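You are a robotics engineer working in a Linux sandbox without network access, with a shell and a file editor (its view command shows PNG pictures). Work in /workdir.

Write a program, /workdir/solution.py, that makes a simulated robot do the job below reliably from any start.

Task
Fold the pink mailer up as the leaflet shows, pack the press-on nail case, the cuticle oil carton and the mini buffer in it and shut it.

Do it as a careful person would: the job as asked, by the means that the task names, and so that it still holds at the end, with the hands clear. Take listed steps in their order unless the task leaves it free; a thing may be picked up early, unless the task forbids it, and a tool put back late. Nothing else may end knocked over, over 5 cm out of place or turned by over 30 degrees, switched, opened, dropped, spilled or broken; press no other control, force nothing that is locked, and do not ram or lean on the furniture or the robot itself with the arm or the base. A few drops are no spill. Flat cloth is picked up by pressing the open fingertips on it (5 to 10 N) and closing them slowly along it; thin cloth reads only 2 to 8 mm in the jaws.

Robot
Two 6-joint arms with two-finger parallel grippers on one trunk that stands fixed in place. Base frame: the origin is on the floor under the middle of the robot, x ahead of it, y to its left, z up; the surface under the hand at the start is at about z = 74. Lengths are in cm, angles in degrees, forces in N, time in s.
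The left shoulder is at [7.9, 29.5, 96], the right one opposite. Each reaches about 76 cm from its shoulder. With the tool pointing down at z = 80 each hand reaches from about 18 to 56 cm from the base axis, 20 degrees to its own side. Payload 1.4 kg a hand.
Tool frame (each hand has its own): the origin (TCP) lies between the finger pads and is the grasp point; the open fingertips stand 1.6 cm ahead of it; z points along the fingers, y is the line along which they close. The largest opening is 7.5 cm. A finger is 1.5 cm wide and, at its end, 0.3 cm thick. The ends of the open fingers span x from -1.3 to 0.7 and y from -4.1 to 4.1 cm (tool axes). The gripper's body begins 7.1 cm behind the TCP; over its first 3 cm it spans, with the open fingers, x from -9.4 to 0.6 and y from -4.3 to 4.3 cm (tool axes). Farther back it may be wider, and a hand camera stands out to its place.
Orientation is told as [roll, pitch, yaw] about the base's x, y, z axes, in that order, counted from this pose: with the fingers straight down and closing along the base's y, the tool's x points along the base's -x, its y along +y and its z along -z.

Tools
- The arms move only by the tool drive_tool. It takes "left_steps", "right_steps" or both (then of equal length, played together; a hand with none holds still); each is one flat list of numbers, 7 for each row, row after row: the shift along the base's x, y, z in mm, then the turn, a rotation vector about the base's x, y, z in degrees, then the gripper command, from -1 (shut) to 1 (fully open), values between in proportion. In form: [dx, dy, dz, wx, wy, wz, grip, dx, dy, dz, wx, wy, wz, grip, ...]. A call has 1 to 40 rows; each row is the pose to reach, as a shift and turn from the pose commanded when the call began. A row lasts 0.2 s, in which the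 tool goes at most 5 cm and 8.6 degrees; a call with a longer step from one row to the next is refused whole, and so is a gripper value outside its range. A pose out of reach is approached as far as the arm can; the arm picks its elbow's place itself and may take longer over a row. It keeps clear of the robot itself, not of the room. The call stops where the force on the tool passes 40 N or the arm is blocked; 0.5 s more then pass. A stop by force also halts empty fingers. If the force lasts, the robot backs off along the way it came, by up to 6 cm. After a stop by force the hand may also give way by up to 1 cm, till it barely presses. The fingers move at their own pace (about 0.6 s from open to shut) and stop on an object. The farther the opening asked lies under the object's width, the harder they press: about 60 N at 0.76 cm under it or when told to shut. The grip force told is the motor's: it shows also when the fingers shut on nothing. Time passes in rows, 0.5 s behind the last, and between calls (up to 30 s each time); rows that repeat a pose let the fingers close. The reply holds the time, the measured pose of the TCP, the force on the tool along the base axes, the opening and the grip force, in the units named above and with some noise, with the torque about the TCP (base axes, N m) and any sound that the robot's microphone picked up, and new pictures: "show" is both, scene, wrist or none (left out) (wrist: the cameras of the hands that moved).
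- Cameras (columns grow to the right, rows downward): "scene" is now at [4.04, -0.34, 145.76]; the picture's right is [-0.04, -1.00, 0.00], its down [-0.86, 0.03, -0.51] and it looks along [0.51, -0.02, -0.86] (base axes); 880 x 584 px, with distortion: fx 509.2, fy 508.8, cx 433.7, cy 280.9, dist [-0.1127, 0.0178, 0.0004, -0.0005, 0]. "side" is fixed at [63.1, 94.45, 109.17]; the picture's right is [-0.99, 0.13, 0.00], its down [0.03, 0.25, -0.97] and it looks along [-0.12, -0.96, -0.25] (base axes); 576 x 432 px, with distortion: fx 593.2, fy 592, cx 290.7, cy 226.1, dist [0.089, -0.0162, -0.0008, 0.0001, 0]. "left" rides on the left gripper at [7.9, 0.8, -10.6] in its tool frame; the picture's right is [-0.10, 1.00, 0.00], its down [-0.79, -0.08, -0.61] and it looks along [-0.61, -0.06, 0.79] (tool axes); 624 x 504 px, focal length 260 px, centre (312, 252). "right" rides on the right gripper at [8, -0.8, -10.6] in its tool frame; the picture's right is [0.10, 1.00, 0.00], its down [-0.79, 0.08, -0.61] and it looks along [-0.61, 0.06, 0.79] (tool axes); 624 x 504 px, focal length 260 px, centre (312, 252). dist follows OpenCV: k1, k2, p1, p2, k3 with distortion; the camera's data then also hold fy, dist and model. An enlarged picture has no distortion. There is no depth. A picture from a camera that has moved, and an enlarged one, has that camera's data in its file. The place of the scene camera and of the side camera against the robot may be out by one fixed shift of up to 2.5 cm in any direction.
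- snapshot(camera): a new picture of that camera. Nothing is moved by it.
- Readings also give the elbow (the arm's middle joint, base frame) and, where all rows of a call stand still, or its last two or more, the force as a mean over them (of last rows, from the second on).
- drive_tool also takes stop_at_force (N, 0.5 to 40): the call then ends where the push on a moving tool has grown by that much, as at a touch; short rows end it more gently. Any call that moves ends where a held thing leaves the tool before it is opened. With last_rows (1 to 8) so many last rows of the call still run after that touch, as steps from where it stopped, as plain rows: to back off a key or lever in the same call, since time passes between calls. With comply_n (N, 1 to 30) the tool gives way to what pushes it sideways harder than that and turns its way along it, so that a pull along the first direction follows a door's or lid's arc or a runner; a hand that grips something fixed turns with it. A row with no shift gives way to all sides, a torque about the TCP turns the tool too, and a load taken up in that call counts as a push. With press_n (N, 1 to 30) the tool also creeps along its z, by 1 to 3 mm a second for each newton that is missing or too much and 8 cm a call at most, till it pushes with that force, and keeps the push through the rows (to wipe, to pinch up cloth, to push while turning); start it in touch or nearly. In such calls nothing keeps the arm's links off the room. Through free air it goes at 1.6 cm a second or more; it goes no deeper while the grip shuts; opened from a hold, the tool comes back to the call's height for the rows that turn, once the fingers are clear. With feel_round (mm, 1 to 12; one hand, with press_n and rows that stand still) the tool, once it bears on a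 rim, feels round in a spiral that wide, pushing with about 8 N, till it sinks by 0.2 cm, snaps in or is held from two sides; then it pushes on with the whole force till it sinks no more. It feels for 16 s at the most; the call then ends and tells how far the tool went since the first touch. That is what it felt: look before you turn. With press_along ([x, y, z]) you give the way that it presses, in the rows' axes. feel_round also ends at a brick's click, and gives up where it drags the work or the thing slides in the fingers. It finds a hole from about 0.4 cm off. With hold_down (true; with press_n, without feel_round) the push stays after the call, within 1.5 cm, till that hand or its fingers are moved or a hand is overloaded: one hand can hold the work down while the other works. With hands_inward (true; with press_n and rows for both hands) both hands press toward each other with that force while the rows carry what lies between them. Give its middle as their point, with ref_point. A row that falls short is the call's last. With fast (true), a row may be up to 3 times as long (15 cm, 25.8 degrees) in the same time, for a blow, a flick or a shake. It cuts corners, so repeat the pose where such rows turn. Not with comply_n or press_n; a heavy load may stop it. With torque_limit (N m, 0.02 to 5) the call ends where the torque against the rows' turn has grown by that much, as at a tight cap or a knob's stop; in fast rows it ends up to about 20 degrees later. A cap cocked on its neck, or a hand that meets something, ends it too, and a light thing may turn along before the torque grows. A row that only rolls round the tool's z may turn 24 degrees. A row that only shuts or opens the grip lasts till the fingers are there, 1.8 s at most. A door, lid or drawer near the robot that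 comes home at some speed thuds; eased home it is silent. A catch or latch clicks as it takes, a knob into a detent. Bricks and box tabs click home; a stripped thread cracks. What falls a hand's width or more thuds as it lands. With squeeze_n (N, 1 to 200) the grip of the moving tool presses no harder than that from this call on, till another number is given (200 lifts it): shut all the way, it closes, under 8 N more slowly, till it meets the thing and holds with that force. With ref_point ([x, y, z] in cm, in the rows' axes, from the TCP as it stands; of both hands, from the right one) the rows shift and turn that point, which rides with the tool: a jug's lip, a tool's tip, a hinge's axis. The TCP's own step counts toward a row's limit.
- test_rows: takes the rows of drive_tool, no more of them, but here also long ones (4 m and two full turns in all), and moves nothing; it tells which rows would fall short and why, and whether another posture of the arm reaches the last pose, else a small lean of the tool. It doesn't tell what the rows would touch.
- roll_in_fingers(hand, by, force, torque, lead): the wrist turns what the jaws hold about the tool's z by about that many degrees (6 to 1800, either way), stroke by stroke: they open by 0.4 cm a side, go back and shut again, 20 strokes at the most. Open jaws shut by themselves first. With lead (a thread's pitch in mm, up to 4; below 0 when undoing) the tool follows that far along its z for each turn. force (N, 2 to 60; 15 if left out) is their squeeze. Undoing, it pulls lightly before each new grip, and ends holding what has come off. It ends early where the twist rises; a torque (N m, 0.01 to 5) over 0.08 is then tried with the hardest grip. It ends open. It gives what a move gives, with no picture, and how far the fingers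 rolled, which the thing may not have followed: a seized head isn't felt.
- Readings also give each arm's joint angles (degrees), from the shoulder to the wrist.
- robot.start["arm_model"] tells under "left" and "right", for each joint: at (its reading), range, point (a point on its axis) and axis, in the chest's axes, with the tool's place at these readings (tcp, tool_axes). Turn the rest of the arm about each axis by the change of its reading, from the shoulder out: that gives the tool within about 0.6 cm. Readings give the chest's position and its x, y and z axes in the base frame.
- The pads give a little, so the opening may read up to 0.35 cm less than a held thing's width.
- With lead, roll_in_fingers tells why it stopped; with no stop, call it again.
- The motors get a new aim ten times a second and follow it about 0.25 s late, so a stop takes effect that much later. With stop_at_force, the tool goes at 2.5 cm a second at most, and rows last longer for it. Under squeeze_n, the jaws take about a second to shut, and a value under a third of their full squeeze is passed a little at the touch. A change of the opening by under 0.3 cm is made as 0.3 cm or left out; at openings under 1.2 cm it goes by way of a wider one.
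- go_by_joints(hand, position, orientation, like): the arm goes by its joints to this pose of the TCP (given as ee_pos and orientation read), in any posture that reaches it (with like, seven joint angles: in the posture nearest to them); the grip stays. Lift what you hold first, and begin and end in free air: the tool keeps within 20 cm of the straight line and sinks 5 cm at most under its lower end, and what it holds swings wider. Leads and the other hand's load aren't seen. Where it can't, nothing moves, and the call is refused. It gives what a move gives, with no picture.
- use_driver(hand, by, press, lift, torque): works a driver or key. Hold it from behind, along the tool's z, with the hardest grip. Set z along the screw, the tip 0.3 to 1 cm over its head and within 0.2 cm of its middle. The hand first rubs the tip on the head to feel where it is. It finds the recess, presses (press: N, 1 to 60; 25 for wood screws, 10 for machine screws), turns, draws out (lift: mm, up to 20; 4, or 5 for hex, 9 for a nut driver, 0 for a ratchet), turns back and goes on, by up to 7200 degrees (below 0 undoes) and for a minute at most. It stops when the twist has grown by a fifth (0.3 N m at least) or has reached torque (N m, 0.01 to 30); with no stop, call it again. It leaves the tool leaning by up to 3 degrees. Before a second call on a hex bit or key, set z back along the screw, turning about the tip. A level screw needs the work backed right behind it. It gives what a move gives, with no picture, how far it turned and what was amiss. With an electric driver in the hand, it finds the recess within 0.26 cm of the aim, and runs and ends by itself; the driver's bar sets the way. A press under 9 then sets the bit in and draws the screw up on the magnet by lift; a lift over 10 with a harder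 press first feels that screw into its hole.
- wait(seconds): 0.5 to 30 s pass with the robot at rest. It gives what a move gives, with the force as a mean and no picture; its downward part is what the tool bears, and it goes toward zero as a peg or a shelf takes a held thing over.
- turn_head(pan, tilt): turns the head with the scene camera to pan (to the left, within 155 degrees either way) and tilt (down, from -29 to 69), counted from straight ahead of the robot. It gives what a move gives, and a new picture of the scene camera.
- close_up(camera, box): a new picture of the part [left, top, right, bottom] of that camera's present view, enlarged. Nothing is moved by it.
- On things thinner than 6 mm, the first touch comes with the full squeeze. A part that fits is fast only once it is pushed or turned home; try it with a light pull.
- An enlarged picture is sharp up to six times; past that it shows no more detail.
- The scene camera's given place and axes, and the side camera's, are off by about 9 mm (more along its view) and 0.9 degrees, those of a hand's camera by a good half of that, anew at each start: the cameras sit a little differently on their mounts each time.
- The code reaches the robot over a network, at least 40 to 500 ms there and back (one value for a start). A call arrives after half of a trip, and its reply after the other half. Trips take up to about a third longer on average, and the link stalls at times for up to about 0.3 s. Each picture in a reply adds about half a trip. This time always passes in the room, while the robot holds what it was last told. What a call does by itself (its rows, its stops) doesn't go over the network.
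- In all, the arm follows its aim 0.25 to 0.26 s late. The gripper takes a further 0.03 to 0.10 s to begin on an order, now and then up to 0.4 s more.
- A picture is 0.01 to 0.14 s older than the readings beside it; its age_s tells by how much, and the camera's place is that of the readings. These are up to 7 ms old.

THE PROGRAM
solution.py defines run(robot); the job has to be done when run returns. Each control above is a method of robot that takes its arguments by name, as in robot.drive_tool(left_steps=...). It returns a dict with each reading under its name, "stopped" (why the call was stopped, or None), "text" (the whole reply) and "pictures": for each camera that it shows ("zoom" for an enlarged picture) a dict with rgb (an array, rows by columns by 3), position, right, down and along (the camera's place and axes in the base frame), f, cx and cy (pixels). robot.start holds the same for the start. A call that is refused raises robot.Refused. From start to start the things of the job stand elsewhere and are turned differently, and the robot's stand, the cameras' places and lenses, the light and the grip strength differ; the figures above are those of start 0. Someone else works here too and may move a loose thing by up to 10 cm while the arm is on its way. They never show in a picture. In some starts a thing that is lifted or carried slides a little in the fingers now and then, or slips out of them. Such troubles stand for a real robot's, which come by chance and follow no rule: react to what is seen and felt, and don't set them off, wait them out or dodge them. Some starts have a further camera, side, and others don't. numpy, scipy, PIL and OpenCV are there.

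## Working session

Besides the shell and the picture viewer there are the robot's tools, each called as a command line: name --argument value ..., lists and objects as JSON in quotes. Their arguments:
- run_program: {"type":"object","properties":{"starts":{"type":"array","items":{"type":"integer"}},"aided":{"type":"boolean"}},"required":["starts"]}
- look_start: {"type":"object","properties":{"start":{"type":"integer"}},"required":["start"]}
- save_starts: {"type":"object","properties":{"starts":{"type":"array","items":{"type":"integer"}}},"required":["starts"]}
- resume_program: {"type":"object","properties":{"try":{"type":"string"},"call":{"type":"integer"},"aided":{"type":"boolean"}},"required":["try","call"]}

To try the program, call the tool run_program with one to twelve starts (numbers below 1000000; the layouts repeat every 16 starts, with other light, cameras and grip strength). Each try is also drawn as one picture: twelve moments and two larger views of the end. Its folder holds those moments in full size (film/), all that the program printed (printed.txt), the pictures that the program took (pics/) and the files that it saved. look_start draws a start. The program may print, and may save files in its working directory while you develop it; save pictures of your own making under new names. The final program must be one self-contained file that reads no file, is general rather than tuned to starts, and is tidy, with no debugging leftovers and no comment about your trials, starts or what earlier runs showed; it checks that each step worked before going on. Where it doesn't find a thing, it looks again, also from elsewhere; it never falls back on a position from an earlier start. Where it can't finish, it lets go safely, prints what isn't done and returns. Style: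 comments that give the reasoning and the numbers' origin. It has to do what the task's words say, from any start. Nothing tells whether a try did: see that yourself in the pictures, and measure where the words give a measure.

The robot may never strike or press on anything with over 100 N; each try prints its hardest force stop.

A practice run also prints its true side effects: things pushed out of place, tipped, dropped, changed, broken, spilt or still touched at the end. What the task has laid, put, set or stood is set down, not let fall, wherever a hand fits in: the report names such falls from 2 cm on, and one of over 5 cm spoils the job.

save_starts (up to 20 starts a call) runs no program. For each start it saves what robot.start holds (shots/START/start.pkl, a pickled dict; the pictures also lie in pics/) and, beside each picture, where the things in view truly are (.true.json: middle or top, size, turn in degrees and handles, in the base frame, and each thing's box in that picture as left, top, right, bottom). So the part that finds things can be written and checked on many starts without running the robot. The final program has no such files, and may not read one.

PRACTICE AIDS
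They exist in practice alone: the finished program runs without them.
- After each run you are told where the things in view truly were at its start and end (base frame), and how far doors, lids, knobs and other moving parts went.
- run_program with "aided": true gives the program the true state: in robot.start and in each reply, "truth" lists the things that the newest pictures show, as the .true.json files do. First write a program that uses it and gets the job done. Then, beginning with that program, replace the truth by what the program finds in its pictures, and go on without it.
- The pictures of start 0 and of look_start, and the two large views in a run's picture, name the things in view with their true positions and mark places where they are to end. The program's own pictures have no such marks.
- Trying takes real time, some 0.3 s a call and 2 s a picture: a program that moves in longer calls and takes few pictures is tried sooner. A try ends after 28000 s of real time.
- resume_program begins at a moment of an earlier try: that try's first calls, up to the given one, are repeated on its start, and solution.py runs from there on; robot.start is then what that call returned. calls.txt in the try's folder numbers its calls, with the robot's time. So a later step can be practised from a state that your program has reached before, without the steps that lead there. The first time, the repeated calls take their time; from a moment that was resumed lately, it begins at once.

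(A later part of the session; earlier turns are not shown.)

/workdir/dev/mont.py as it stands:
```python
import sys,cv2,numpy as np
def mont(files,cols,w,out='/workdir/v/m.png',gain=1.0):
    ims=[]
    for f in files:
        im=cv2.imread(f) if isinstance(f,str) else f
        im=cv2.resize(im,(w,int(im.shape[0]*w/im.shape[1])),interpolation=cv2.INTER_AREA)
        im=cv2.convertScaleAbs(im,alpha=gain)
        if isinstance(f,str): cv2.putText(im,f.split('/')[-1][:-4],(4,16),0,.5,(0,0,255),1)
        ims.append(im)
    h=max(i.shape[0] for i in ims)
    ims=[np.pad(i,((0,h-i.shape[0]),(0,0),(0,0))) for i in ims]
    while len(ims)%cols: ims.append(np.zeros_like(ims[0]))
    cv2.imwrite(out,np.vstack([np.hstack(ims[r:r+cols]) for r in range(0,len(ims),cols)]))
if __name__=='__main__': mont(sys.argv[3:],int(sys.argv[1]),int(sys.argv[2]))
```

```bash
cd /workdir/runs; for s in 0 1 3 4 5 6 7 8 9 10 12 13; do echo "--- $s"; grep -E "^(==|Trying|While|CRASH|>>)" 119_start$s/log.txt | sed -E 's/ hand out of reach.*row [0-9]+://; s/\(([0-9]+)s, t=[0-9]+\)//; s/== ([0-9]+) (bend the|raise the|turn the|roll the|find the|pack the) /\1 /; s/Trying to [^:]*:/!/; s/ wall | in / /' | cut -c1-70 | tr '\n' '|'; echo; done
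```

```text
--- 0
0 mailer |3 wings |68 wings |113 wings |132 wings |! the right hand found no free way.|148 back |191 front |226 ears |287 ears |312 ears |! the right hand does not see the mailer where it was.|344 ears |! the right hand does not see the mailer where it was.|
--- 1
0 mailer |3 wings |>> 9 stopped row 5 (right hand): the force on the tool passed its limi|! the right hand stopped: stopped row 5 (right hand): the force on the|18 wings |121 wings |171 back |231 front |270 ears |318 ears |332 ears |370 ears |! the right hand does not see the mailer where it was.|437 ears |! the right hand does not see the mailer where it was.|
--- 3
0 mailer |3 wings |55 wings |112 wings |136 back |193 front |264 front |315 ears |352 ears |! the right hand does not see the mailer where it was.|392 ears |! the right hand does not see the mailer where it was.|430 ears |463 ears |! the right hand does not see the mailer where it was.|479 ears |! the right hand does not see the mailer where it was.|492 ears |! the right hand does not see the mailer where it was.|
--- 4
0 mailer |3 wings |70 wings |! the left hand does not see the mailer where it was.|84 wings |! the left hand does not see the mailer where it was.|95 wings |132 back |176 back |207 front |! the left hand does not see the mailer where it was.|241 front |! the left hand does not see the mailer where it was.|274 front |! the left hand does not see the mailer where it was.|
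--- 5
0 mailer |3 wings |56 wings |74 wings |123 back |178 front |222 front |265 ears |303 ears |328 ears |343 ears |! the right hand does not see the mailer where it was.|
--- 6
0 mailer |3 wings |59 wings |107 back |151 front |188 ears |236 ears |! the right hand does not see the mailer where it was.|277 ears |! the right hand does not see the mailer where it was.|328 ears |! the right hand does not see the mailer where it was.|
--- 7
0 mailer |3 wings |60 wings |121 back |168 front |>> 174 stopped row 3 (left hand): the force on the tool passed its lim|! the left hand stopped: stopped row 3 (left hand): the force on the t|191 front |222 front |
--- 8
0 mailer |3 wings |66 wings |114 back |171 front |211 front |257 front |280 ears |316 ears |341 ears |357 ears |387 ears |! the left hand does not see the mailer where it was.|415 ears |! the left hand does not see the mailer where it was.|440 ears |458 ears |! the left hand does not see the mailer where it was.|
--- 9
0 mailer |3 wings |60 wings |123 wings |146 back |191 front |226 ears |262 ears |! the right hand does not see the mailer where it was.|303 ears |! the right hand does not see the mailer where it was.|353 ears |! the right hand does not see the mailer where it was.|
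--- 10
0 mailer |3 wings |58 wings |108 back |153 front |197 front |238 front |>> 275 stopped row 2 (left hand): the arm was blocked; the commanded p|! the left hand stopped: stopped row 2 (left hand): the arm was blocke|>> 280 left the arm would meet the robot's body; short by 0.4 cm and 0|>> 287 right joint 4 at its end (1 is at the shoulder); short by 0.4 c|>> 288 right joint 4 at its end (1 is at the shoulder); short by 0.9 c|
--- 12
0 mailer |3 wings |46 wings |65 wings |110 back |155 front |! the left hand does not see the mailer where it was.|177 front |222 ears |! the right hand does not see the mailer where it was.|285 ears |! the right hand does not see the mailer where it was.|335 ears |! the right hand does not see the mailer where it was.|375 ears |! the right hand does not see the mailer where it was.|
--- 13
0 mailer |3 wings |31 wings |82 wings |140 wings |159 wings |184 back |243 back |274 front |302 front |>> 343 stopped row 3 (right hand): the force on the tool passed its li|! the left hand stopped: stopped row 3 (right hand): the force on the |359 front |387 ears |422 ears |! the right hand does not see the mailer where it was.|465 ears |501 ears |526 side walls |>> 560 heard: click, click|569 ears |590 side walls |663 side walls |>> 670 heard: click, click|675 press-on nail case |704 cuticle oil carton |735 mini buffer |== 763 fold the tuck flap |== 827 shut the lid |>> 847 stopped row 18 (right hand): the held thing left the tool; the |! the right hand stopped: stopped row 18 (right hand): the held thing |>> 854 heard: thud|While getting clear: the mailer does not look as it should.|While getting clear: the mailer does not look as it should.|While getting clear: the mailer does not look as it should.|== 860 shut the lid |! the right hand does not see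 the mailer where it was.|While getting clear: the mailer does not look as it should.|While getting clear: the mailer does not look as it should.|While getting clear: the mailer does not look as it should.|== 875 shut the lid |! the right hand does not see the mailer where it was.|While getting clear: the mailer does not look as it should.|While getting clear: the mailer does not look as it should.|While getting clear: the mailer does not look as it should.|While getting clear: the mailer does not look as it should.|While getting clear: the mailer does not look as it should.|While getting clear: the mailer does not look as it should.|
```

```bash
cd /workdir/src; cat e_see.py; sed -n '/^== 188/,/^== 328/p' ../runs/119_start6/log.txt | cut -c1-170
```

```text
# ---------------------------------------------------------------- seeing the mailer

def edge_samples(pitch=0.7):
    """Points along the blank's cut edges and creases: panel's number, place, direction, and the way that a cut faces."""
    rows = []
    for k, (name, (parent, crease, out, outline)) in enumerate(PANELS.items()):
        for a, b in zip(vec(outline), np.roll(outline, -1, 0)):
            def along(point, way):
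                return abs((a - point) @ way) + abs((b - point) @ way) < 0.02
            if not any(child[0] == name and along(*child[1:3]) for child in PANELS.values()):
                n, facing = max(1, round(norm(b - a) / pitch)), unit(b - a)[::-1] * (-1, 1)
                facing *= 0 if parent and along(crease, out) else np.sign((a - np.mean(outline, 0)) @ facing)
                rows += [(k, *(a + (b - a) * (i + .5) / n), *unit(b - a), *facing) for i in range(n)]
    return vec(rows)


def carried_by(name):
    return {name}.union(*[carried_by(child) for child, panel in PANELS.items() if panel[0] == name])


SAMPLES = edge_samples()
MOVES_WITH = {name: np.isin(SAMPLES[:, 0], [list(PANELS).index(n) for n in carried_by(name)]) for name in PANELS}


def card_depth(mailer, eye, X):
    """Where the rays from the eye through X first meet card, as a share of the way to X (inf: nowhere)."""
    first = np.full(len(X), np.inf)
    for name, (N, offset) in SIDES.items():
        R, t = mailer.frame(name)
        start, rays = (eye - t) @ R, (X - eye) @ R
        k = (np.sign(start[2]) * CARD / 2 - start[2]) / (rays[:, 2] + 1e-9)
        hit = (k > 0) & ((start[:2] + k[:, None] * rays[:, :2]) @ N > offset).all(1)
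        first = np.where(hit, np.minimum(first, k), first)
    return first


def colours(rgb, blur=0.9):
    """Pinkness, yellowness and lightness. As logarithms they change by a mere constant with light and colour cast."""
    r, g, b = np.moveaxis(np.log(cv2.GaussianBlur(rgb.astype(np.float32), (0, 0), blur) + 12), -1, 0)
    return r + b - 2 * g, r - b, (r + g + b) / 3


# The model's edges as a camera sees them: number of the sample, place, pixel, normal in the picture (off the card),
# whether it is on the outline, how wide its cut face looks in cm, and its share where several lie on one spot.
Edges = namedtuple('Edges', 'i X px N rim cut share')


class View:
    """A picture made ready for fitting. turn (about the pivot) and shift put its camera's place right."""

    def __init__(self, picture, pivot=None, balls=()):
        self.given, self.rgb = picture, picture['rgb']
        self.pivot = picture['position'] if pivot is None else pivot
        self.turn, self.shift = np.eye(3), np.zeros(3)
        self.pink, self.yellow, self.light = colours(self.rgb)
        self.red, self.blind = (self.pink + self.yellow) / 2, np.zeros_like(self.pink)
        ring = np.outer(cos(np.arange(0, 360, 30)), picture['right']) + np.outer(sin(np.arange(0, 360, 30)), picture['down'])
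        for X, r in balls:
            ray = X - picture['position']
            if ray @ picture['along'] > max(0.45 * norm(ray), r):
                cv2.fillConvexPoly(self.blind, np.int32(project(picture, X + 1.15 * r * ring)), 1)

    @property
    def camera(self):
        return {**self.given, 'position': self.pivot + self.turn @ (self.given['position'] - self.pivot) + self.shift,
                **{k: self.turn @ self.given[k] for k in ('right', 'down', 'along')}}

    def scale(self, X):
        """Pixels to the centimetre."""
        cam = self.camera
        return cam['f'] / np.median((X - cam['position']) @ cam['along'])

    def edges(self, mailer):
        cam = self.camera
        eye, (X, T, out) = cam['position'], np.zeros((3, len(SAMPLES), 3))
        for k, name in enumerate(PANELS):
            (R, t), i = mailer.frame(name), SAMPLES[:, 0] == k
            X[i] = t + SAMPLES[i, 1:3] @ R[:, :2].T + R[:, 2] * np.sign((eye - t) @ R[:, 2]) * CARD / 2
            T[i], out[i] = SAMPLES[i, 3:5] @ R[:, :2].T, SAMPLES[i, 5:7] @ R[:, :2].T
        px = project(cam, X)
        i = np.flatnonzero((unit(X - eye) @ cam['along'] > 0.45) & (px > 4).all(1) & (px + 5 < self.pink.shape[::-1]).all(1))
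        X, T, px, cut = X[i], T[i], px[i], CARD * dot(out[i], unit(eye - X[i])).clip(0)
        side = unit(np.cross(X - eye, T))
        here, one, other = card_depth(mailer, eye, np.r_[X, X + side * .45, X - side * .45]).reshape(3, -1)
        seen = (here > 1 - 0.35 / norm(X - eye)) & (np.isfinite(np.minimum(one, other)) | (cut > 0.2))
        side *= np.where(np.isinf(one) == np.isinf(other), np.sign(dot(side, out[i]) + 1e-9), np.where(np.isinf(one), 1, -1))[:, None]
        N = unit((project(cam, X + T * .1) - px)[:, ::-1] * (-1, 1))
        N *= np.sign(dot(project(cam, X + side * .1) - px, N))[:, None]
        rays = unit(X - eye)[seen]
        crowd = np.maximum(1 - np.sqrt(np.abs(2 - 2 * rays @ rays.T)) * norm(X - eye)[seen] / 0.5, 0).sum(0)
        return Edges(*(a[seen] for a in (i, X, px, N, np.isinf(one) != np.isinf(other), cut)), 1 / crowd)

    def evidence(self, edges, reach):
        """How much like each edge the picture looks (0 to 1; nan: hidden) up to reach cm beside it, and the pixels to a step."""
        scale, (px, N, cut) = self.scale(edges.X), (a[:, None] for a in (edges.px, edges.N, edges.cut))
        step = max(0.6, 0.06 * scale)
        n, k = int(reach * scale / step) + 1, round(max(0.27 * scale, 3) / step)
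        offsets = np.arange(-n - k, n + k + 1)[:, None] * step

        def profile(image, by=0.0, slides=(-.7, 0, .7), border=cv2.BORDER_REPLICATE):
            lines = [px + N * (offsets + by) + N[..., ::-1] * (-s * k * step, s * k * step) for s in slides]
            return np.mean([cv2.remap(image, np.float32(m), None, cv2.INTER_LINEAR, borderMode=border, borderValue=1) for m in lines], 0)

        def change(values, by):
            return values[:, k - by:len(offsets) - k - by] - values[:, k + by:len(offsets) - k + by]

        def likeness(strength):
            return strength.clip(0) ** 2 / (1 + strength ** 2)
        pink, light, red = profile(self.pink), profile(self.light), profile(self.red, cut[..., None] * scale / 2)
        # The outline is where the pink ends; an edge in front of other card is a step or a dark line in the lightness.
        furrow = (light[:, :-2 * k] + light[:, 2 * k:]) / 2 - light[:, k:-k]
        line = np.maximum(np.abs(change(light, 1)) / .16, furrow / .08) * (np.abs(change(pink, k)) < .25)
        border = np.where(edges.rim[:, None], likeness(change(pink, k // 2) / .09), 0.6 * likeness(line))
        # A cut face is white and black, and so less red than card or wood on either side.
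        band, trust = likeness((np.minimum(red[:, :-2 * k], red[:, 2 * k:]) - red[:, k:-k]) / np.where(edges.rim[:, None], .03, .05)), np.clip(cut * scale - 1, 0, 1)
        both = border + trust * np.where(edges.rim[:, None], .3, .8) * (band - border)
        return np.where(profile(self.blind, 0, (0,), cv2.BORDER_CONSTANT)[:, k:-k] < .01, both, np.nan), step


def best_offsets(J, likeness, share, prior, wide, rng):
    """The changes z (in units of their spread) that bring the edges, which move by J z, onto what looks like them."""
    n, rows, z = likeness.shape[1] // 2, np.arange(len(J)), np.zeros(J.shape[1])
    cover = np.eye(len(z))
    for blur in (6, 5, 4, 3, 2.5, 2) if wide else ():
        soft = cv2.GaussianBlur(cv2.dilate(np.float32(likeness), np.ones((1, int(blur) * 2 - 1))), (31, 1), blur / 1.5)
        soft, Z = np.pad(soft, ((0, 0), (1, 1)), constant_values=.1), rng.multivariate_normal(z, cover, 1500)
        score = soft[rows, np.clip(np.rint(Z @ J.T) + n + 1, 0, 2 * n + 2).astype(int)] @ share - 1.5 * dot(Z + prior, Z + prior)
        best = Z[np.argsort(-score)[:60]]
        z, cover = best.mean(0), np.cov(best.T) * 1.3 + 1e-4 * np.eye(len(z))
    offsets = np.arange(-n, n + 1)
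    for width in np.geomspace(min(6, n / 2.5), 1.5, 8):
        near = np.exp(-.5 * ((offsets - (J @ z)[:, None]) / width) ** 2)
        pull = near * likeness ** 2
        aim = pull @ offsets / (pull.sum(1) + 1e-9)
        weight = share * pull.sum(1) / (pull.sum(1) + 0.05 * near.sum(1) + 1e-9) / (4 * max(width, 2) ** 2)
        H = J.T @ (J * weight[:, None]) + np.eye(len(z))
        z = np.linalg.solve(H, J.T @ (weight * aim) - prior)
    return z


def fit(view, mailer, turn=0, shift=0, place=0, yaw=0, reach=2.5, **creases):
    """Fit the camera, the base and the creases to a picture; the arguments tell how unsure each is.

    Gives the mailer, and the share of its outline that was found.
    """
    spread = vec([turn] * 3 + [shift] * 3 + [place] * 2 + [yaw] + list(creases.values())) + 1e-3
    total, rng = 0 * spread, np.random.default_rng(0)
    for search in (reach, 1.0, 0.4):
        i, X, px, N, rim, _, share = edges = view.edges(mailer)
        if len(i) < 12:
            return mailer, 0.0
        cam, (likeness, step) = view.camera, view.evidence(edges, search)
        G = np.stack([dot(project(cam, X + e * .05) - px, N) / .05 for e in np.eye(3)], 1) / step

        def about(point):
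            return np.radians(np.cross(X - point, G))
        J = [-about(view.pivot + view.shift), -G, G[:, :2], about(mailer.centre)[:, 2:]]
        for name in creases:
            point, out, up = mailer.crease(name)
            J.append((about(point) @ np.cross(out, up) * MOVES_WITH[name][i])[:, None])
        J = np.hstack(J) * spread
        z = best_offsets(J, np.nan_to_num(likeness, nan=.1), share, total / spread, search > 1.5, rng)
        d = z * spread
        total += d
        view.turn, view.shift = spin(d[:3]) @ view.turn, view.shift + d[3:6]
        mailer = mailer.moved(mailer.centre[:2] + d[6:8], mailer.yaw + d[8])
        mailer = mailer.but(**{name: mailer.angle[name] + a for name, a in zip(creases, d[9:])})
    n = likeness.shape[1] // 2
    found = likeness[np.arange(len(i)), np.clip(np.rint(J @ z) + n, 0, 2 * n).astype(int)][rim]
    return mailer, share[rim] @ (found > .4) / max(share[rim] @ np.isfinite(found), 10)


def agreement(view, mailer, within=0.15):
    """Each edge sample that the picture bears out, within so many cm, counts for the model; each other one against it."""
    edges = view.edges(mailer)
    if not len(edges.i):
        return 0.0
    return np.nansum(edges.share * (view.evidence(edges, within)[0].max(1) - np.where(edges.rim | (edges.cut > 0.15), .4, .2)))


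def likely_angles(mailer, name, spread, step):
    low, high = {'lid': (-90, 92), 'win': (-15, 125), 'tuc': (-15, 125), 'fea': (-45, 115), 'bea': (-45, 115)}.get(name[:3], (0, 96))
    return np.unique(np.clip(mailer.angle[name] + np.arange(-4 * spread, 4 * spread + 1, step), low, high))


def with_angles(mailer, angles):
    """The two creases of a side wall's narrow top bend alike."""
    return mailer.but(**{twin: angle for name, angle in angles for twin in (name, name.replace('inner', 'top'))})


def scan(views, mailer, **creases):
    """Try one or two creases at all angles that they may have, for a bend that failed leaves them far from the expected ones."""
    def merit(state):
        return (sum(agreement(view, state, 0.15 * len(creases) ** 2) for view in views)
                - sum(abs(state.angle[name] - mailer.angle[name]) / spread for name, spread in creases.items()))
    choices = product(*(likely_angles(mailer, name, spread, 4 * len(creases)) for name, spread in creases.items()))
    return max((with_angles(mailer, zip(creases, choice)) for choice in choices), key=merit)


def doubts(mailer, spread, **creases):
    """How unsure the creases are: some by name, and all that are neither flat nor held square, for these shift in handling."""
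    return {**{name: spread for name, angle in mailer.angle.items() if angle % 90 and not name.startswith('top')}, **creases}


def refine(views, mailer, **creases):
    """Scan the creases: first those in doubt that hang on each other together, then each by itself."""
    for pair in (('back', 'lid'), ('lid', 'tuck'), ('outerL', 'innerL'), ('outerR', 'innerR')):
        if all(name in creases for name in pair):
            mailer = scan(views, mailer, **{name: creases[name] for name in pair})
            mailer = fit(views[-1], mailer, reach=1, **dict.fromkeys(pair, 5))[0]
    for name, spread in doubts(mailer, 6, **creases).items():
        if name in creases or name not in ('back', 'lid'):
            mailer = scan(views, mailer, **{name: spread})
    return mailer


def mount_error(picture, p, R, opening):
    """The shift of a hand's camera (tool axes) that puts the open fingertips where it shows them; None if unclear."""
    tips, found = p + vec([(0.6, s * (opening / 2 + .15), TIP) for s in (-1, 1)]) @ R.T, []
    red = cv2.GaussianBlur(picture['rgb'][..., 0].astype(np.float32), (0, 0), 0.7)
    for x, y in np.int32(project(picture, tips)):
        window = red[y - 30:y + 45, x - 30:x + 30]
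        ground, finger = np.median(window[:8]), np.percentile(window, 5)
        dark = cv2.morphologyEx(np.uint8(window < .55 * finger + .45 * ground), cv2.MORPH_OPEN, np.ones((3, 3)))
        n, labels = cv2.connectedComponents(dark)
        rows, columns = np.nonzero(labels == 1 + np.argmax(np.bincount(labels[-1], minlength=n + 1)[1:]))
        if ground < 1.7 * finger + 10 or len(rows) < 100 or rows.min() < 3 or (rows <= rows.min() + 3).sum() > 45:
            return None
        found.append((x - 30 + columns[rows <= rows.min() + 2].mean(), y - 30.5 + rows.min()))
    best = least_squares(lambda d: (project({**picture, 'position': picture['position'] + R @ d}, tips) - found).ravel(), np.zeros(3))
    return best.x if np.abs(best.fun).max() < 2.5 and norm(best.x) < 2 else None


== 188 turn the ears in (860s, t=492)
192 look r by0.6 [0.3 -0.9 -0.1][-2 -1 2] front~79/80 fearL~-16/-22 d[0.1 -0.6]-1
196 grip front 0.21
202 stock d[-0 -0.6]0 {front=88 back=54 lid=-63 x=41.3 y=-14.8 yaw=-91}
204 look r by0.5 [0.2 -0.7 -0.1][-2 -1 3] front~87/88 d[-0 -0.6]0
208 grip front 0.21
214 stock d[0.1 -0.5]0 {x=37.4 y=-20.1}
214 PLAN swing_in 1.8 r [13.5 -8.8 90] z[-0.7 0 -0.7] x[-0 -1 0] | l [-4 -8.6] z[0.5 -0 -0.9] x[-0.9 -0 -0.5]
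216 look l by0.5 [0.5 0.7 -1.2][2 1 1] front~88/88 d[0.1 -0.5]0
220 grip front 0.21
222 look r by0.6 [0.3 0 -0.2][0 0 4] front~94/92 fearR~-21/-22 d[0.1 -0.5]0 {front=92}
223-232 follow fearR 170/172 [2.9 5.7 -3.6] {fearR=172}
236 measure r by0.5 [0.1 -0.1 -0.6][0 -0 4] fearR~113/118 d[0 -0.5]0 {fearR=118}
== 236 turn the ears in (1148s, t=647)
236 PLAN swing_in 1.4 r [13.5 8.8 0] z[-0 0.5 -0.9] x[-1 0 0] | l [-13.6 8.3] z[0.8 0.1 -0.6] x[-0.6 -0 -0.8]
241 look l by0.7 [-0.1 0.2 -0.4][2 3 1] fearR~112/92 bearL~0/-1 d[0 -0.5]0 {front=88 fearR=92}
244 grip bearL 0.22
247 look r by1.4 [-0.6 -0.5 -1.3][1 2 -0] back~88/86 fearR~113/92 bearR~0/-1 d[0.2 -0.2]-2 {back=86 outerL=2 yaw=-88 TILT 2}
248-257 follow bearR 113/1 [10.5 -5.5 7.4] {back=89 bearR=1 wingR=92 bearL=18 x=35.1 y=-18.1 yaw=-105 TILT 2}
261 measure r by0.0 [-0.6 -0.5 -1.3][1 2 -0] fearR~113/92 bearR~62/1 bearL~0/16 d[1.8 -2.2]14 {wingR=87 TILT 2}
Trying to turn the ears in: the right hand does not see the mailer where it was.
277 stock back~68/64 bearR~0/1 bearL~0/7 d[0.1 -0.4]1 {back=64 bearL=7 y=-19.3 yaw=-96}
== 277 turn the ears in (1302s, t=737)
279 look r by0.5 [0.1 -0.8 -0.1][-1 -1 3] front~87/88 bearL~0/7 d[0.1 -0.4]1
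283 grip front 0.21
289 stock bearL~0/7 d[-0.1 -0.4]0 {x=43.0 y=-14.4 yaw=-90}
289 PLAN swing_in 1.7 r [13.5 8.8 0] z[0 0.5 -0.9] x[-1 0 0] | l [-13.6 8.3] z[0.7 0.1 -0.7] x[-0.7 -0 -0.7]
291 look l by0.7 [-0.2 0.3 -0.4][1 3 2] bearL~0/7 d[-0.1 -0.4]0
295 grip bearL 0.21
298 look r by1.1 [-0.5 -0.8 -1.1][-1 1 -0] back~89/86 bearR~0/1 d[0.3 -0.4]-2 {back=86 bearL=2 TILT 1}
299-308 follow bearR 113/1 [10.2 -5.8 5.1] {back=88 wingR=92 bearL=21 x=40.6 y=-11.6 yaw=-107}
312 measure r by0.0 [-0.5 -0.8 -1.1][-1 1 -0] bearR~62/0 bearL~0/19 d[1.9 -2.8]15 {wingR=87 bearL=19}
Trying to turn the ears in: the right hand does not see the mailer where it was.
328 stock back~68/64 bearR~0/0 bearL~0/9 d[-0.1 -0.5]0 {back=64 bearL=9 y=-12.6 yaw=-98}
== 328 turn the ears in (1539s, t=862)
```

```bash
cd /workdir/src; W=170 ./tr 119_start6 242 261; grep -h -B4 "follow bearR" ../runs/111_start2/log.txt | cut -c1-170; grep -h "follow bearR" ../runs/111_start*/log.txt ../runs/119_start{0,1,3,5,8,13}/log.txt | cut -c1-130; grep -n -A14 "^def take_ear" ../runs/111_start2/solution.py;  grep -n -A8 "def turn_ear" ../runs/111_start2/solution.py; cd ../runs/119_start6; python3 /workdir/dev/mont.py 3 560 fit0247.jpg fit0261.jpg fit0261h.jpg
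```

```text
242 l tip[-13.6 7.1 2.5] lag[0.1 -0.1 -0.3] [-0 0 0] push[0 0 0] F[-1 1 2] o2.61
243 l tip[-13.6 7.1 2.2] lag[0.1 -0.1 -0.1] [-0 0 -0] push[0 0 0] F[-1 0 2] o2.61
244 l tip[-13.5 6.9 2.4] lag[-0 0 -0.3] [0 1 -0] push[0 0 0] F[-3 -4 4] o0.22
245 l tip[-13.8 4.9 3] lag[0.3 0.7 -0.4] [3 1 1] push[0 0 -3] F[-1 4 4] o0.21
246 r tip[13.5 6.9 8.1] lag[-0 0.1 0.2] [0 0 0] push[0 0 0] F[0 -0 4] o0.0
248 r tip[13.6 9.7 2.7] lag[-0.1 0.3 0.2] [1 0 0] push[0 0 0] F[-1 -6 2] o0.0
249 r tip[13.7 8.2 2.9] lag[-0.1 -0.1 0.1] [-0 0 0] push[-0 -0 0] F[0 5 -3] o0.0
250 r tip[13.5 6.1 2.9] lag[0.3 0.3 0.1] [0 -1 -0] push[-0 -2 1] F[1 5 -2] o0.0
251 r tip[13.2 4.2 3] lag[0.2 0.1 0.1] [0 -0 -0] push[-1 -1 0] F[2 4 -2] o0.0
252 r tip[12.3 2.8 3.2] lag[-0.2 -0 -0.1] [0 0 0] push[-1 -1 1] F[3 5 -2] o0.0
253 r tip[10.5 2.4 3.5] lag[0.1 -0.2 -0.3] [-1 -0 0] push[-1 -1 1] F[3 4 -1] o0.0
254 r tip[9.5 2.5 3.6] lag[-0.7 -0.5 -0.4] [-1 1 1] push[-1 -0 1] F[5 5 -1] o0.0
255 r tip[9.8 3.4 3.5] lag[-2 -1 -0.3] [-1 4 3] push[-3 2 -2] F[9 -6 5] o0.0
256 r tip[9.3 3.7 3.4] lag[-1.5 -1.2 -0.2] [-2 4 2] push[-8 6 -8] F[10 -6 7] o0.0
258 r tip[13.5 4.7 3] lag[0.1 0.1 0.1] [0 -0 -0] push[0 0 0] F[-3 -4 2] o0.0
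259 r tip[13.7 2.2 8.6] lag[-0 -0.2 -0.2] [-1 0 -0] push[0 0 0] F[0 5 -1] o0.0

228 measure r by0.4 [0.5 -0 -0.1][-1 2 -3] fearR~92/87 d[0.1 0.1]0 {fearR=87 TILT 1}
== 228 turn the ears in (874s, t=513)
228 PLAN swing_in 2.5 r [13.5 8.8 0] z[-0.4 0 -0.9] x[-0.9 0 0.4] | l [-4 -8.6] z[0.5 -0.1 -0.9] x[-0.9 -0 -0.5]
230 look r by0.5 [0.5 -0.3 -0.5][-1 3 -4] back~58/57 bearR~0/-1 d[0.1 0.1]0 {TILT 1}
231-240 follow bearR 152/153 [0.9 -6.1 2.1] {back=51 bearR=153 TILT 1}
--
365-370 follow fearR 174/172 [2.5 7.3 -2.6] {fearR=172}
374 measure r by0.1 [0.3 0.2 -0.2][-0 0 -3] fearR~94/95 innerL~81/94 d[-0 0.2]0 {fearR=95}
374 PLAN swing_in 1.1 r [13.5 8.8 0] z[-0.4 0.4 -0.8] x[-0.8 -0.5 0.2] | l [-12.6 0] z[0 0.5 -0.9] x[0 -0.9 -0.5]
376 look r by0.3 [0.1 0.3 -0][1 2 -2] back~92/87 bearR~79/80 innerL~81/94 d[-0 0.2]0
377-382 follow bearR 174/150 [-1.7 -7.2 2.6] {bearR=150 x=47.5 TILT 1}
240-250 follow bearR 152/5 [15.2 -7.3 4.8] {back=98 bearR=5 wingR=107 x=41.2 y=-6.0 yaw=-87}
257-266 follow bearR 152/147 [4.3 -9.8 1.3] {back=52 bearR=147}
322-332 follow bearR 152/2 [11.5 -4.2 5.1] {front=92 back=85 lid=-56 bearR=2 wingR=94 y=-10.7 yaw=-78}
339-347 follow bearR 152/149 [2.4 -9.5 1.1] {back=59 bearR=149}
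518-523 follow bearR 174/164 [4.1 -6.5 3.3] {bearR=164 TILT 1}
303-312 follow bearR 152/6 [6.7 -7.9 2.1] {back=82 lid=-55 bearR=6 y=-3.9 TILT 1}
231-240 follow bearR 152/153 [0.9 -6.1 2.1] {back=51 bearR=153 TILT 1}
377-382 follow bearR 174/150 [-1.7 -7.2 2.6] {bearR=150 x=47.5 TILT 1}
329-340 follow bearR 152/2 [15.4 -4.5 5.4] {back=74 lid=-42 wingR=122 x=37.1 y=-9.6 yaw=-75}
347-356 follow bearR 152/137 [1.3 -8 2.2] {back=44 lid=-54 bearR=137 TILT 2}
363-370 follow bearR 152/148 [0.2 -7.8 1.8] {back=48 bearR=148 TILT 1}
311-320 follow bearR 133/4 [12.3 -5.3 2.6] {front=88 back=96 bearR=4 wingR=105 x=36.7 y=-10.6 yaw=-78}
327-333 follow bearR 152/-1 [1.4 -7.4 1.3] {back=70 TILT 1}
340-350 follow bearR 152/4 [13.4 -5.9 8.1] {back=104 bearR=4 wingR=98 y=-10.2 yaw=-77}
357-366 follow bearR 152/6 [10.3 -5.1 5.5] {back=106 lid=-65 bearR=6 wingR=100 y=-10.5 yaw=-78}
307-317 follow bearR 152/1 [11.8 -4.5 6.7] {back=76 lid=-51 bearR=1 wingR=96 x=36.4 y=-19.4 yaw=-80}
324-333 follow bearR 152/144 [0.4 -7.7 1.6] {back=49 bearR=144}
255-266 follow bearR 152/2 [9.4 -6.2 4.4] {front=91 back=76 lid=-50 bearR=2 wingR=95 x=40.8 yaw=-69}
273-282 follow bearR 152/138 [-1 -8.3 1.5] {back=52 bearR=138 TILT 1}
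300-308 follow bearR 94/2 [10.7 -6.3 6.3] {back=88 bearR=2 bearL=16 x=36.9 y=-8.9 yaw=-101 TILT 3}
315-324 follow bearR 170/3 [10.5 -6.4 4.9] {back=90 bearL=26 y=-6.8 yaw=-109 TILT 1}
366-376 follow bearR 151/-1 [12.3 -8.4 9.4] {back=88 bearR=-1 wingR=90 bearL=29 x=38.7 y=-6.8 yaw=-110}
358-366 follow bearR 113/2 [10 -6.3 5.4] {bearR=2 wingR=92 bearL=19 x=34.6 y=-12.8 yaw=-106}
409-417 follow bearR 113/2 [8.4 -6.4 3.1] {back=89 wingR=93 bearL=20 x=37.9 y=-13.5 yaw=-98}
447-457 follow bearR 170/1 [14.7 -7.6 6.7] {wingR=94 bearL=18 y=-11.1 yaw=-104}
365-372 follow bearR 76/8 [6.2 4.6 1.1] {back=88 bearR=8 bearL=17 x=37.0 y=-14.0 yaw=-94}
401-410 follow bearR 113/1 [14.6 -7.2 10.8] {bearL=20 x=33.5 y=-11.8 yaw=-102}
452-459 follow bearR 170/0 [1.2 -5.6 1.9]
316-324 follow bearR 94/2 [7.5 -6.2 5.5] {bearR=2 bearL=18 x=36.5 y=-10.3 yaw=-93 TILT 2}
331-339 follow bearR 113/4 [11.4 -5.6 7.1] {back=89 bearL=28 x=35.6 y=-8.7 yaw=-103}
346-356 follow bearR 170/2 [15.6 -6.4 7.3] {lid=-69 wingR=99 bearL=43 y=-5.4 yaw=-114}
329-337 follow bearR 113/-3 [9 -5.9 4.7] {back=89 bearR=-3 bearL=14 x=35.5 y=-13.2 yaw=-93 TILT 2}
344-353 follow bearR 170/0 [11.1 -7.1 4.5] {bearR=0 bearL=18 y=-12.3 yaw=-96 TILT 2}
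435-445 follow bearR 170/151 [2.7 -7.1 2.7] {back=87 bearR=151 bearL=-12 x=44.7 yaw=-65 TILT 2}
614-619 follow bearR 170/161 [2.2 -7 4] {bearR=161}
1283:def take_ear(side):
1284-    """A back ear is pinched and set upright together with its wall, which also holds the mailer."""
1285-    name = 'bear' + side
1286-
1287-    def steps(mailer, turn, spot):
1288-        mailer = mailer.but(**{name: mailer.angle[name] + 4})
1289-        p, R = pinch(mailer, name, turn, spot)
1290-        yield Step(p - 5 * R[..., 2], R, 2.6, ZERO, mailer)
1291-        yield Step(p, R, 2.6, ZERO, mailer)
1292-        for k in (0, 0.5, 1):
1293-            state = mailer.but(back=(1 - k) * mailer.angle['back'] + k * 90)
1294-            yield Step(*pinch(state, name, turn, spot), 0, -10 * k * UP, state)
1295-    return Way(steps, in_plane((0, 1), range(-42, 43, 6)), [(SIGN[side] * u, 8.3) for u in (12.4, 13, 13.6)], ('fear' + side,), name)
1296-
1297-
2141:    def turn_ear(self, name):
2142-        self.stand(FOR_SIDES, [({}, [swing_in(ear, 152)], [AT_FRONT]) for ear in EARS[EARS.index(name):]] + side_works('L')[:name == EARS[0]])
2143-        self.swing(name, 152, [AT_FRONT])
2144-
2145-    def square_ears(self):
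2146-        """Once the walls are locked, an ear that stands out over the right flap can't give way to it, so it is bent right over."""
2147-        ears = [name for name in EARS[:2] if self.mailer.angle[name] < 90]
2148-        self.stand(FOR_SIDES, [({}, [swing_in(ear, 174)], SIDE_HOLDS['R']) for ear in ears] + side_works('R'))
2149-        for ear in ears:
```

View /workdir/v/m.png

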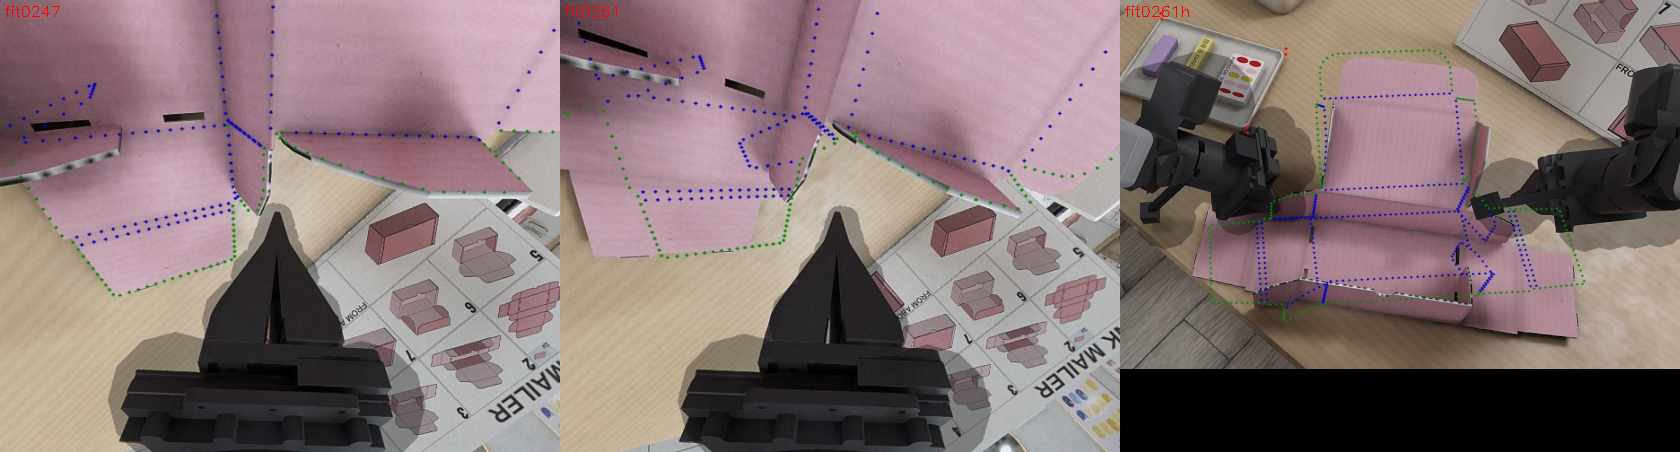

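```bash
cd /workdir/src; for f in ../runs/111_start*/log.txt; do echo $f | cut -c13-20; grep -E "PLAN swing_in.*\[13.5 8.8|look r.*bearR~|follow bearR" $f | head -9 | sed -E 's/ by[0-9.]+ \[[^]]*\]\[[^]]*\]//; s/ d\[.*//; s/\| (.) (\[[^]]*\]).*/|\1\2/; s/PLAN swing_in//' | cut -c1-75 | paste - - - ; done; grep -A32 "^def swing_in" ../runs/111_start2/solution.py | tail -22
```

```text
start0/l
237  0.8 r [13.5 8.8 0] z[0.1 -0.1 -1] x[-1 -0 -0.1] |l[-4 -8.6]	239 look r back~52/52 bearR~0/-1	240-250 follow bearR 152/5 [15.2 -7.3 4.8] {back=98 bearR=5 wingR=107 x=41.
254  0.4 r [13.5 8.8 0] z[-0 -0.2 -1] x[-1 0 -0] |l[-4 -8.6]	256 look r back~60/60 bearR~0/1	257-266 follow bearR 152/147 [4.3 -9.8 1.3] {back=52 bearR=147}
start10/
313  2.2 r [13.5 8.8 0] z[-0.1 -0.1 -1] x[-1 0 0.1] |l[-4 -8.6]	321 look r back~56/57 bearR~0/-1	322-332 follow bearR 152/2 [11.5 -4.2 5.1] {front=92 back=85 lid=-56 bearR=
336  2.5 r [13.5 8.8 0] z[-0 -0.2 -1] x[-1 0 -0] |l[-4 -8.6]	338 look r back~59/67 bearR~20/1	339-347 follow bearR 152/149 [2.4 -9.5 1.1] {back=59 bearR=149}
410 look r bearR~78/79	515  1.6 r [13.5 8.8 45] z[-0.4 0.4 -0.8] x[-0.9 -0.3 0.3] |l[-12.6 0]	517 look r back~92/89 bearR~76/79
start13/
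294  0.5 r [13.5 8.8 0] z[-0.3 -0.3 -0.9] x[-1 0 0.3] |l[-6.5 -8.6]	302 look r back~49/50 bearR~0/-1	303-312 follow bearR 152/6 [6.7 -7.9 2.1] {back=82 lid=-55 bearR=6 y=-3.9 T
322 look r front~71/68 bearR~98/6 wingL~91/85	390 look r bearR~99/6	
start2/l
228  2.5 r [13.5 8.8 0] z[-0.4 0 -0.9] x[-0.9 0 0.4] |l[-4 -8.6]	230 look r back~58/57 bearR~0/-1	231-240 follow bearR 152/153 [0.9 -6.1 2.1] {back=51 bearR=153 TILT 1}
291 look r lid~-69/-63 bearR~81/80	374  1.1 r [13.5 8.8 0] z[-0.4 0.4 -0.8] x[-0.8 -0.5 0.2] |l[-12.6 0]	376 look r back~92/87 bearR~79/80 innerL~81/94
377-382 follow bearR 174/150 [-1.7 -7.2 2.6] {bearR=150 x=47.5 TILT 1}		
start3/l
326  0.4 r [13.5 8.8 0] z[0.1 -0.1 -1] x[-1 -0 -0.1] |l[-4 -8.6]	328 look r back~51/51 bearR~0/-1	329-340 follow bearR 152/2 [15.4 -4.5 5.4] {back=74 lid=-42 wingR=122 x=37.
344  2.5 r [13.5 8.8 0] z[-0.2 0 -1] x[-1 0 0.2] |l[-4 -8.6]	346 look r back~53/58 bearR~10/1 fearL~-25/-13	347-356 follow bearR 152/137 [1.3 -8 2.2] {back=44 lid=-54 bearR=137 TILT 2
360  2.5 r [13.5 8.8 0] z[-0.2 0 -1] x[-1 0 0.2] |l[-4 -8.6]	362 look r back~51/51 bearR~64/64	363-370 follow bearR 152/148 [0.2 -7.8 1.8] {back=48 bearR=148 TILT 1}
start5/l
308  1.9 r [13.5 8.8 0] z[0.1 -0.1 -1] x[-1 -0 -0.1] |l[-4 -8.6]	310 look r back~62/62 bearR~0/-1	311-320 follow bearR 133/4 [12.3 -5.3 2.6] {front=88 back=96 bearR=4 wingR=
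324  2.3 r [13.5 8.8 0] z[0.1 -0.1 -1] x[-1 -0 -0.1] |l[-4 -8.6]	326 look r back~69/73 bearR~39/1 fearL~-19/-8	327-333 follow bearR 152/-1 [1.4 -7.4 1.3] {back=70 TILT 1}
337  1.7 r [13.5 8.8 0] z[0 0 -1] x[-1 0 0] |l[-4 -8.6]	339 look r back~70/70 bearR~0/-1 fearL~0/-8	340-350 follow bearR 152/4 [13.4 -5.9 8.1] {back=104 bearR=4 wingR=98 y=-10
start7/l
304  0.3 r [13.5 8.8 0] z[-0 -0.2 -1] x[-1 0 -0] |l[-4 -8.6]	306 look r back~50/50 bearR~0/-1	307-317 follow bearR 152/1 [11.8 -4.5 6.7] {back=76 lid=-51 bearR=1 wingR=9
321  2.0 r [13.5 8.8 0] z[-0.1 -0.1 -1] x[-1 0 0.1] |l[-4 -8.6]	323 look r back~58/61 bearR~0/0	324-333 follow bearR 152/144 [0.4 -7.7 1.6] {back=49 bearR=144}
402 look r front~87/87 back~38/25 lid~-54/-34 fearR~71/78 bearR~62/73 wingR		
start9/l
252  1.5 r [13.5 8.8 0] z[0 0 -1] x[-1 0 0] |l[-4 -8.6]	254 look r back~57/56 bearR~0/-1 fearL~0/-7	255-266 follow bearR 152/2 [9.4 -6.2 4.4] {front=91 back=76 lid=-50 bearR=2
270  2.5 r [13.5 8.8 0] z[-0.2 0 -1] x[-1 0 0.2] |l[-4 -8.6]	272 look r back~61/63 bearR~0/1 fearL~0/-7	273-282 follow bearR 152/138 [-1 -8.3 1.5] {back=52 bearR=138 TILT 1}
334 look r front~92/83 fearR~67/80 bearR~70/71	379 look r bearR~70/71 topL~14/27 innerL~15/4	435 look r back~84/61 bearR~71/71 wingR~101/87 bearL~95/80 outerL~0/6 topL~
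            p, face = state.on(name, spot[..., :2]) - TIP * R[..., 2], state.across(name)[1]
            # The fingers widen upward, so it may be the ear's top edge that meets them first.
            outside, over = state.beside(name, p[..., None, :] + BALLS[:FINGER_BALLS, :3] @ np.swapaxes(R, -1, -2))
            p = p - face * np.where(outside < 0, over + BALLS[:FINGER_BALLS, 3] + CARD / 2, 0).max(-1)[..., None]
            if k == 0:
                yield Step(p + 5.5 * UP, R, 0, ZERO, mailer)
            yield Step(p, R, 0, 0.8 * crease_torque(5.65, max(angle, rest), rest) / 3.8 * face, state if k else mailer)
    R, lean = leaning((0, 12, 24, 36))
    heel = atan2(t * R[:, 1, 0], -s * R[:, 0, 0])
    keep = np.abs(heel + 15) < 80
    spots = [(s * 13.5, t * 8.8, roll) for roll in (0, 45, 90)]
    return Way(steps, (R[keep], (lean / 40 + np.abs(heel + 15) / 120)[keep]), spots, (name, wall), cost=(0, 0.15, 0.4))


def pinch(mailer, name, turn, spot):
    """The pose of a hand whose fingertips reach to a spot of a panel; turn is given in the panel's frame."""
    R = mailer.frame(name)[0] @ turn
    return mailer.on(name, spot, 0.35 * name.startswith('outer')) - TIP * R[..., 2], R


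def in_plane(out, slants):
    """Tool axes, in a panel's frame, that come over its edge on one side and close on its faces, and their cost."""
```

```bash
cd /workdir/src; for s in 4 12; do grep -B2 "does not see" ../runs/119_start$s/log.txt | grep -v "^Trying\|^--" | cut -c1-150; echo; done; grep -E "^[0-9]+ (look|measure) " ../runs/119_start4/log.txt | awk '{print $1,$3,$5,$6,$7,$8,$9}' | head -12 | tr '\n' ';';  echo; grep -E "^[0-9]+ (look|measure) " ../runs/119_start12/log.txt | awk '{print $1,$3,$5,$6,$7,$8,$9}' | tail -22 | tr '\n' ';'
```

```text
70 PLAN flip_up 2.5 r [14 19] z[-0.1 -0 -1] x[-0 -1 0] | l [-5 10] z[0.2 -0 -1] x[-0.5 0.9 -0.1]
75 look l by0.0 [0.5 2 -1.6][-2 -7 -1] d[-0.1 0.4]-1
84 PLAN flip_up 2.5 r [14 19] z[-0.1 -0 -1] x[-0 -1 0] | l [-5 10] z[0.4 -0 -0.9] x[-0.5 0.9 -0.2]
86 look l by0.0 [0.2 0.9 -1.6][-2 -7 0] wingR~-7/0 d[-0.3 -0.9]-1
221 look r by0.4 [-0.5 -0.6 0.4][-1 0 1] back~61/57 lid~-54/-51 d[-0.2 -0.9]-0
224 look l by0.0 [0.6 1.3 -1.5][-2 -5 1] d[-0.2 -0.9]-0
255 look r by0.4 [-0.6 -1 0.2][-1 -1 2] back~59/56 lid~-54/-51 d[-0.1 -0.7]-1
258 look l by0.0 [0.6 1.3 -1.5][1 3 -4] d[-0.1 -0.7]-1
287 look r by0.4 [-0.4 -0.5 0.5][-1 0 1] back~59/55 lid~-54/-52 d[-0.2 -0.8]-0
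290 look l by0.0 [0.7 1.4 -1.5][-2 -5 1] d[-0.2 -0.8]-0

157 look r by0.1 [0.1 -0.7 0.1][-1 -2 -1] back~64/62 lid~-58/-57 d[0.1 -0.8]0
160 look l by0.0 [-0.1 0.6 -1.3][-3 -5 1] d[0.1 -0.8]0
257-265 follow fearR 170/-1 [0.7 6.3 -2] {front=63 fearR=-1 y=-6.2 yaw=-61}
269 measure r by0.0 [2.6 -0.5 -0.7][-2 3 -4] front~76/65 fearR~97/-1 d[0.9 -5.7]-21 {front=65}
307-315 follow bearR 113/2 [9.1 -7 4] {back=91 bearR=2 wingR=113 bearL=18 x=40.0 y=-13.2 yaw=-97 TILT 2}
319 measure r by0.0 [0.1 -0.6 -0.5][2 -1 -1] fearR~103/-1 bearR~62/1 bearL~0/17 d[2.2 -2]17 {wingR=95 TILT 2}
345-355 follow bearR 151/-0 [14.3 -10.2 9.9] {back=88 bearL=26 x=38.7 y=-9.9 yaw=-112}
359 measure r by0.0 [-0.2 -0.8 -0.1][0 -1 -2] fearR~102/-1 bearR~85/-0 bearL~0/28 d[1.8 -4.3]25 {bearL=28 x=37.8 yaw=-115}
397-406 follow bearR 170/2 [10.9 -5.8 5.4] {back=87 bearL=16 x=38.3 y=-9.7 yaw=-104 TILT 2}
410 measure r by0.0 [1.2 -0.8 -0.8][0 0 1] fearR~85/-1 bearR~97/1 bearL~0/25 d[2.3 -3.6]23 {bearL=25 x=37.2 y=-8.6 yaw=-113 TILT 2}

5 r [0.9 -1.9 0.1][0 1 2];15 r [0.5 0.2 -0][-1 0 2];25 r [0 0.2 0.1][-1 -0 1];35 r [-0.3 0 0.1][1 -0 2];40 l [0 2.3 -0.9][6 5 -0];42 l [0.5 2.4 -1.3][6 5 -0];49 l [0.5 2.2 -1.5][6 5 -0];51 l [0.4 1.5 -2.5][5 6 1];70 l [1 2.5 -2.2][6 4 -1];75 l [0.5 2 -1.6][-2 -7 -1];86 l [0.2 0.9 -1.6][-2 -7 0];97 l [0.8 1.8 -1.3][7 2 -0];
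157 r [0.1 -0.7 0.1][-1 -2 -1];160 l [-0.1 0.6 -1.3][-3 -5 1];179 r [0.1 -0.6 0.3][-1 -3 -1];191 r [0.2 -0.8 0.1][-0 -2 -1];193 l [1 0.9 -1.9][6 3 -1];222 l [0.8 0.7 -1.4][7 4 -2];227 l [0.5 1.4 -1.4][3 -1 -1];238 r [0.2 -1.1 0.5][1 -0 -1];250 l [1.5 1.1 -1.8][5 3 -1];256 r [2.6 -0.5 -0.7][-2 3 -4];269 r [2.6 -0.5 -0.7][-2 3 -4];287 r [-0.3 -0.9 0.6][-0 -1 -2];299 l [-0.5 -0.1 -0.8][3 3 1];306 r [0.1 -0.6 -0.5][2 -1 -1];319 r [0.1 -0.6 -0.5][2 -1 -1];337 l [-1.1 0.6 -0.5][3 2 0];344 r [-0.2 -0.8 -0.1][0 -1 -2];359 r [-0.2 -0.8 -0.1][0 -1 -2];377 l [0.7 1.4 -1.1][5 -2 -2];389 l [-0.8 -0.1 -0.5][3 2 0];396 r [1.2 -0.8 -0.8][0 0 1];410 r [1.2 -0.8 -0.8][0 0 1];
```

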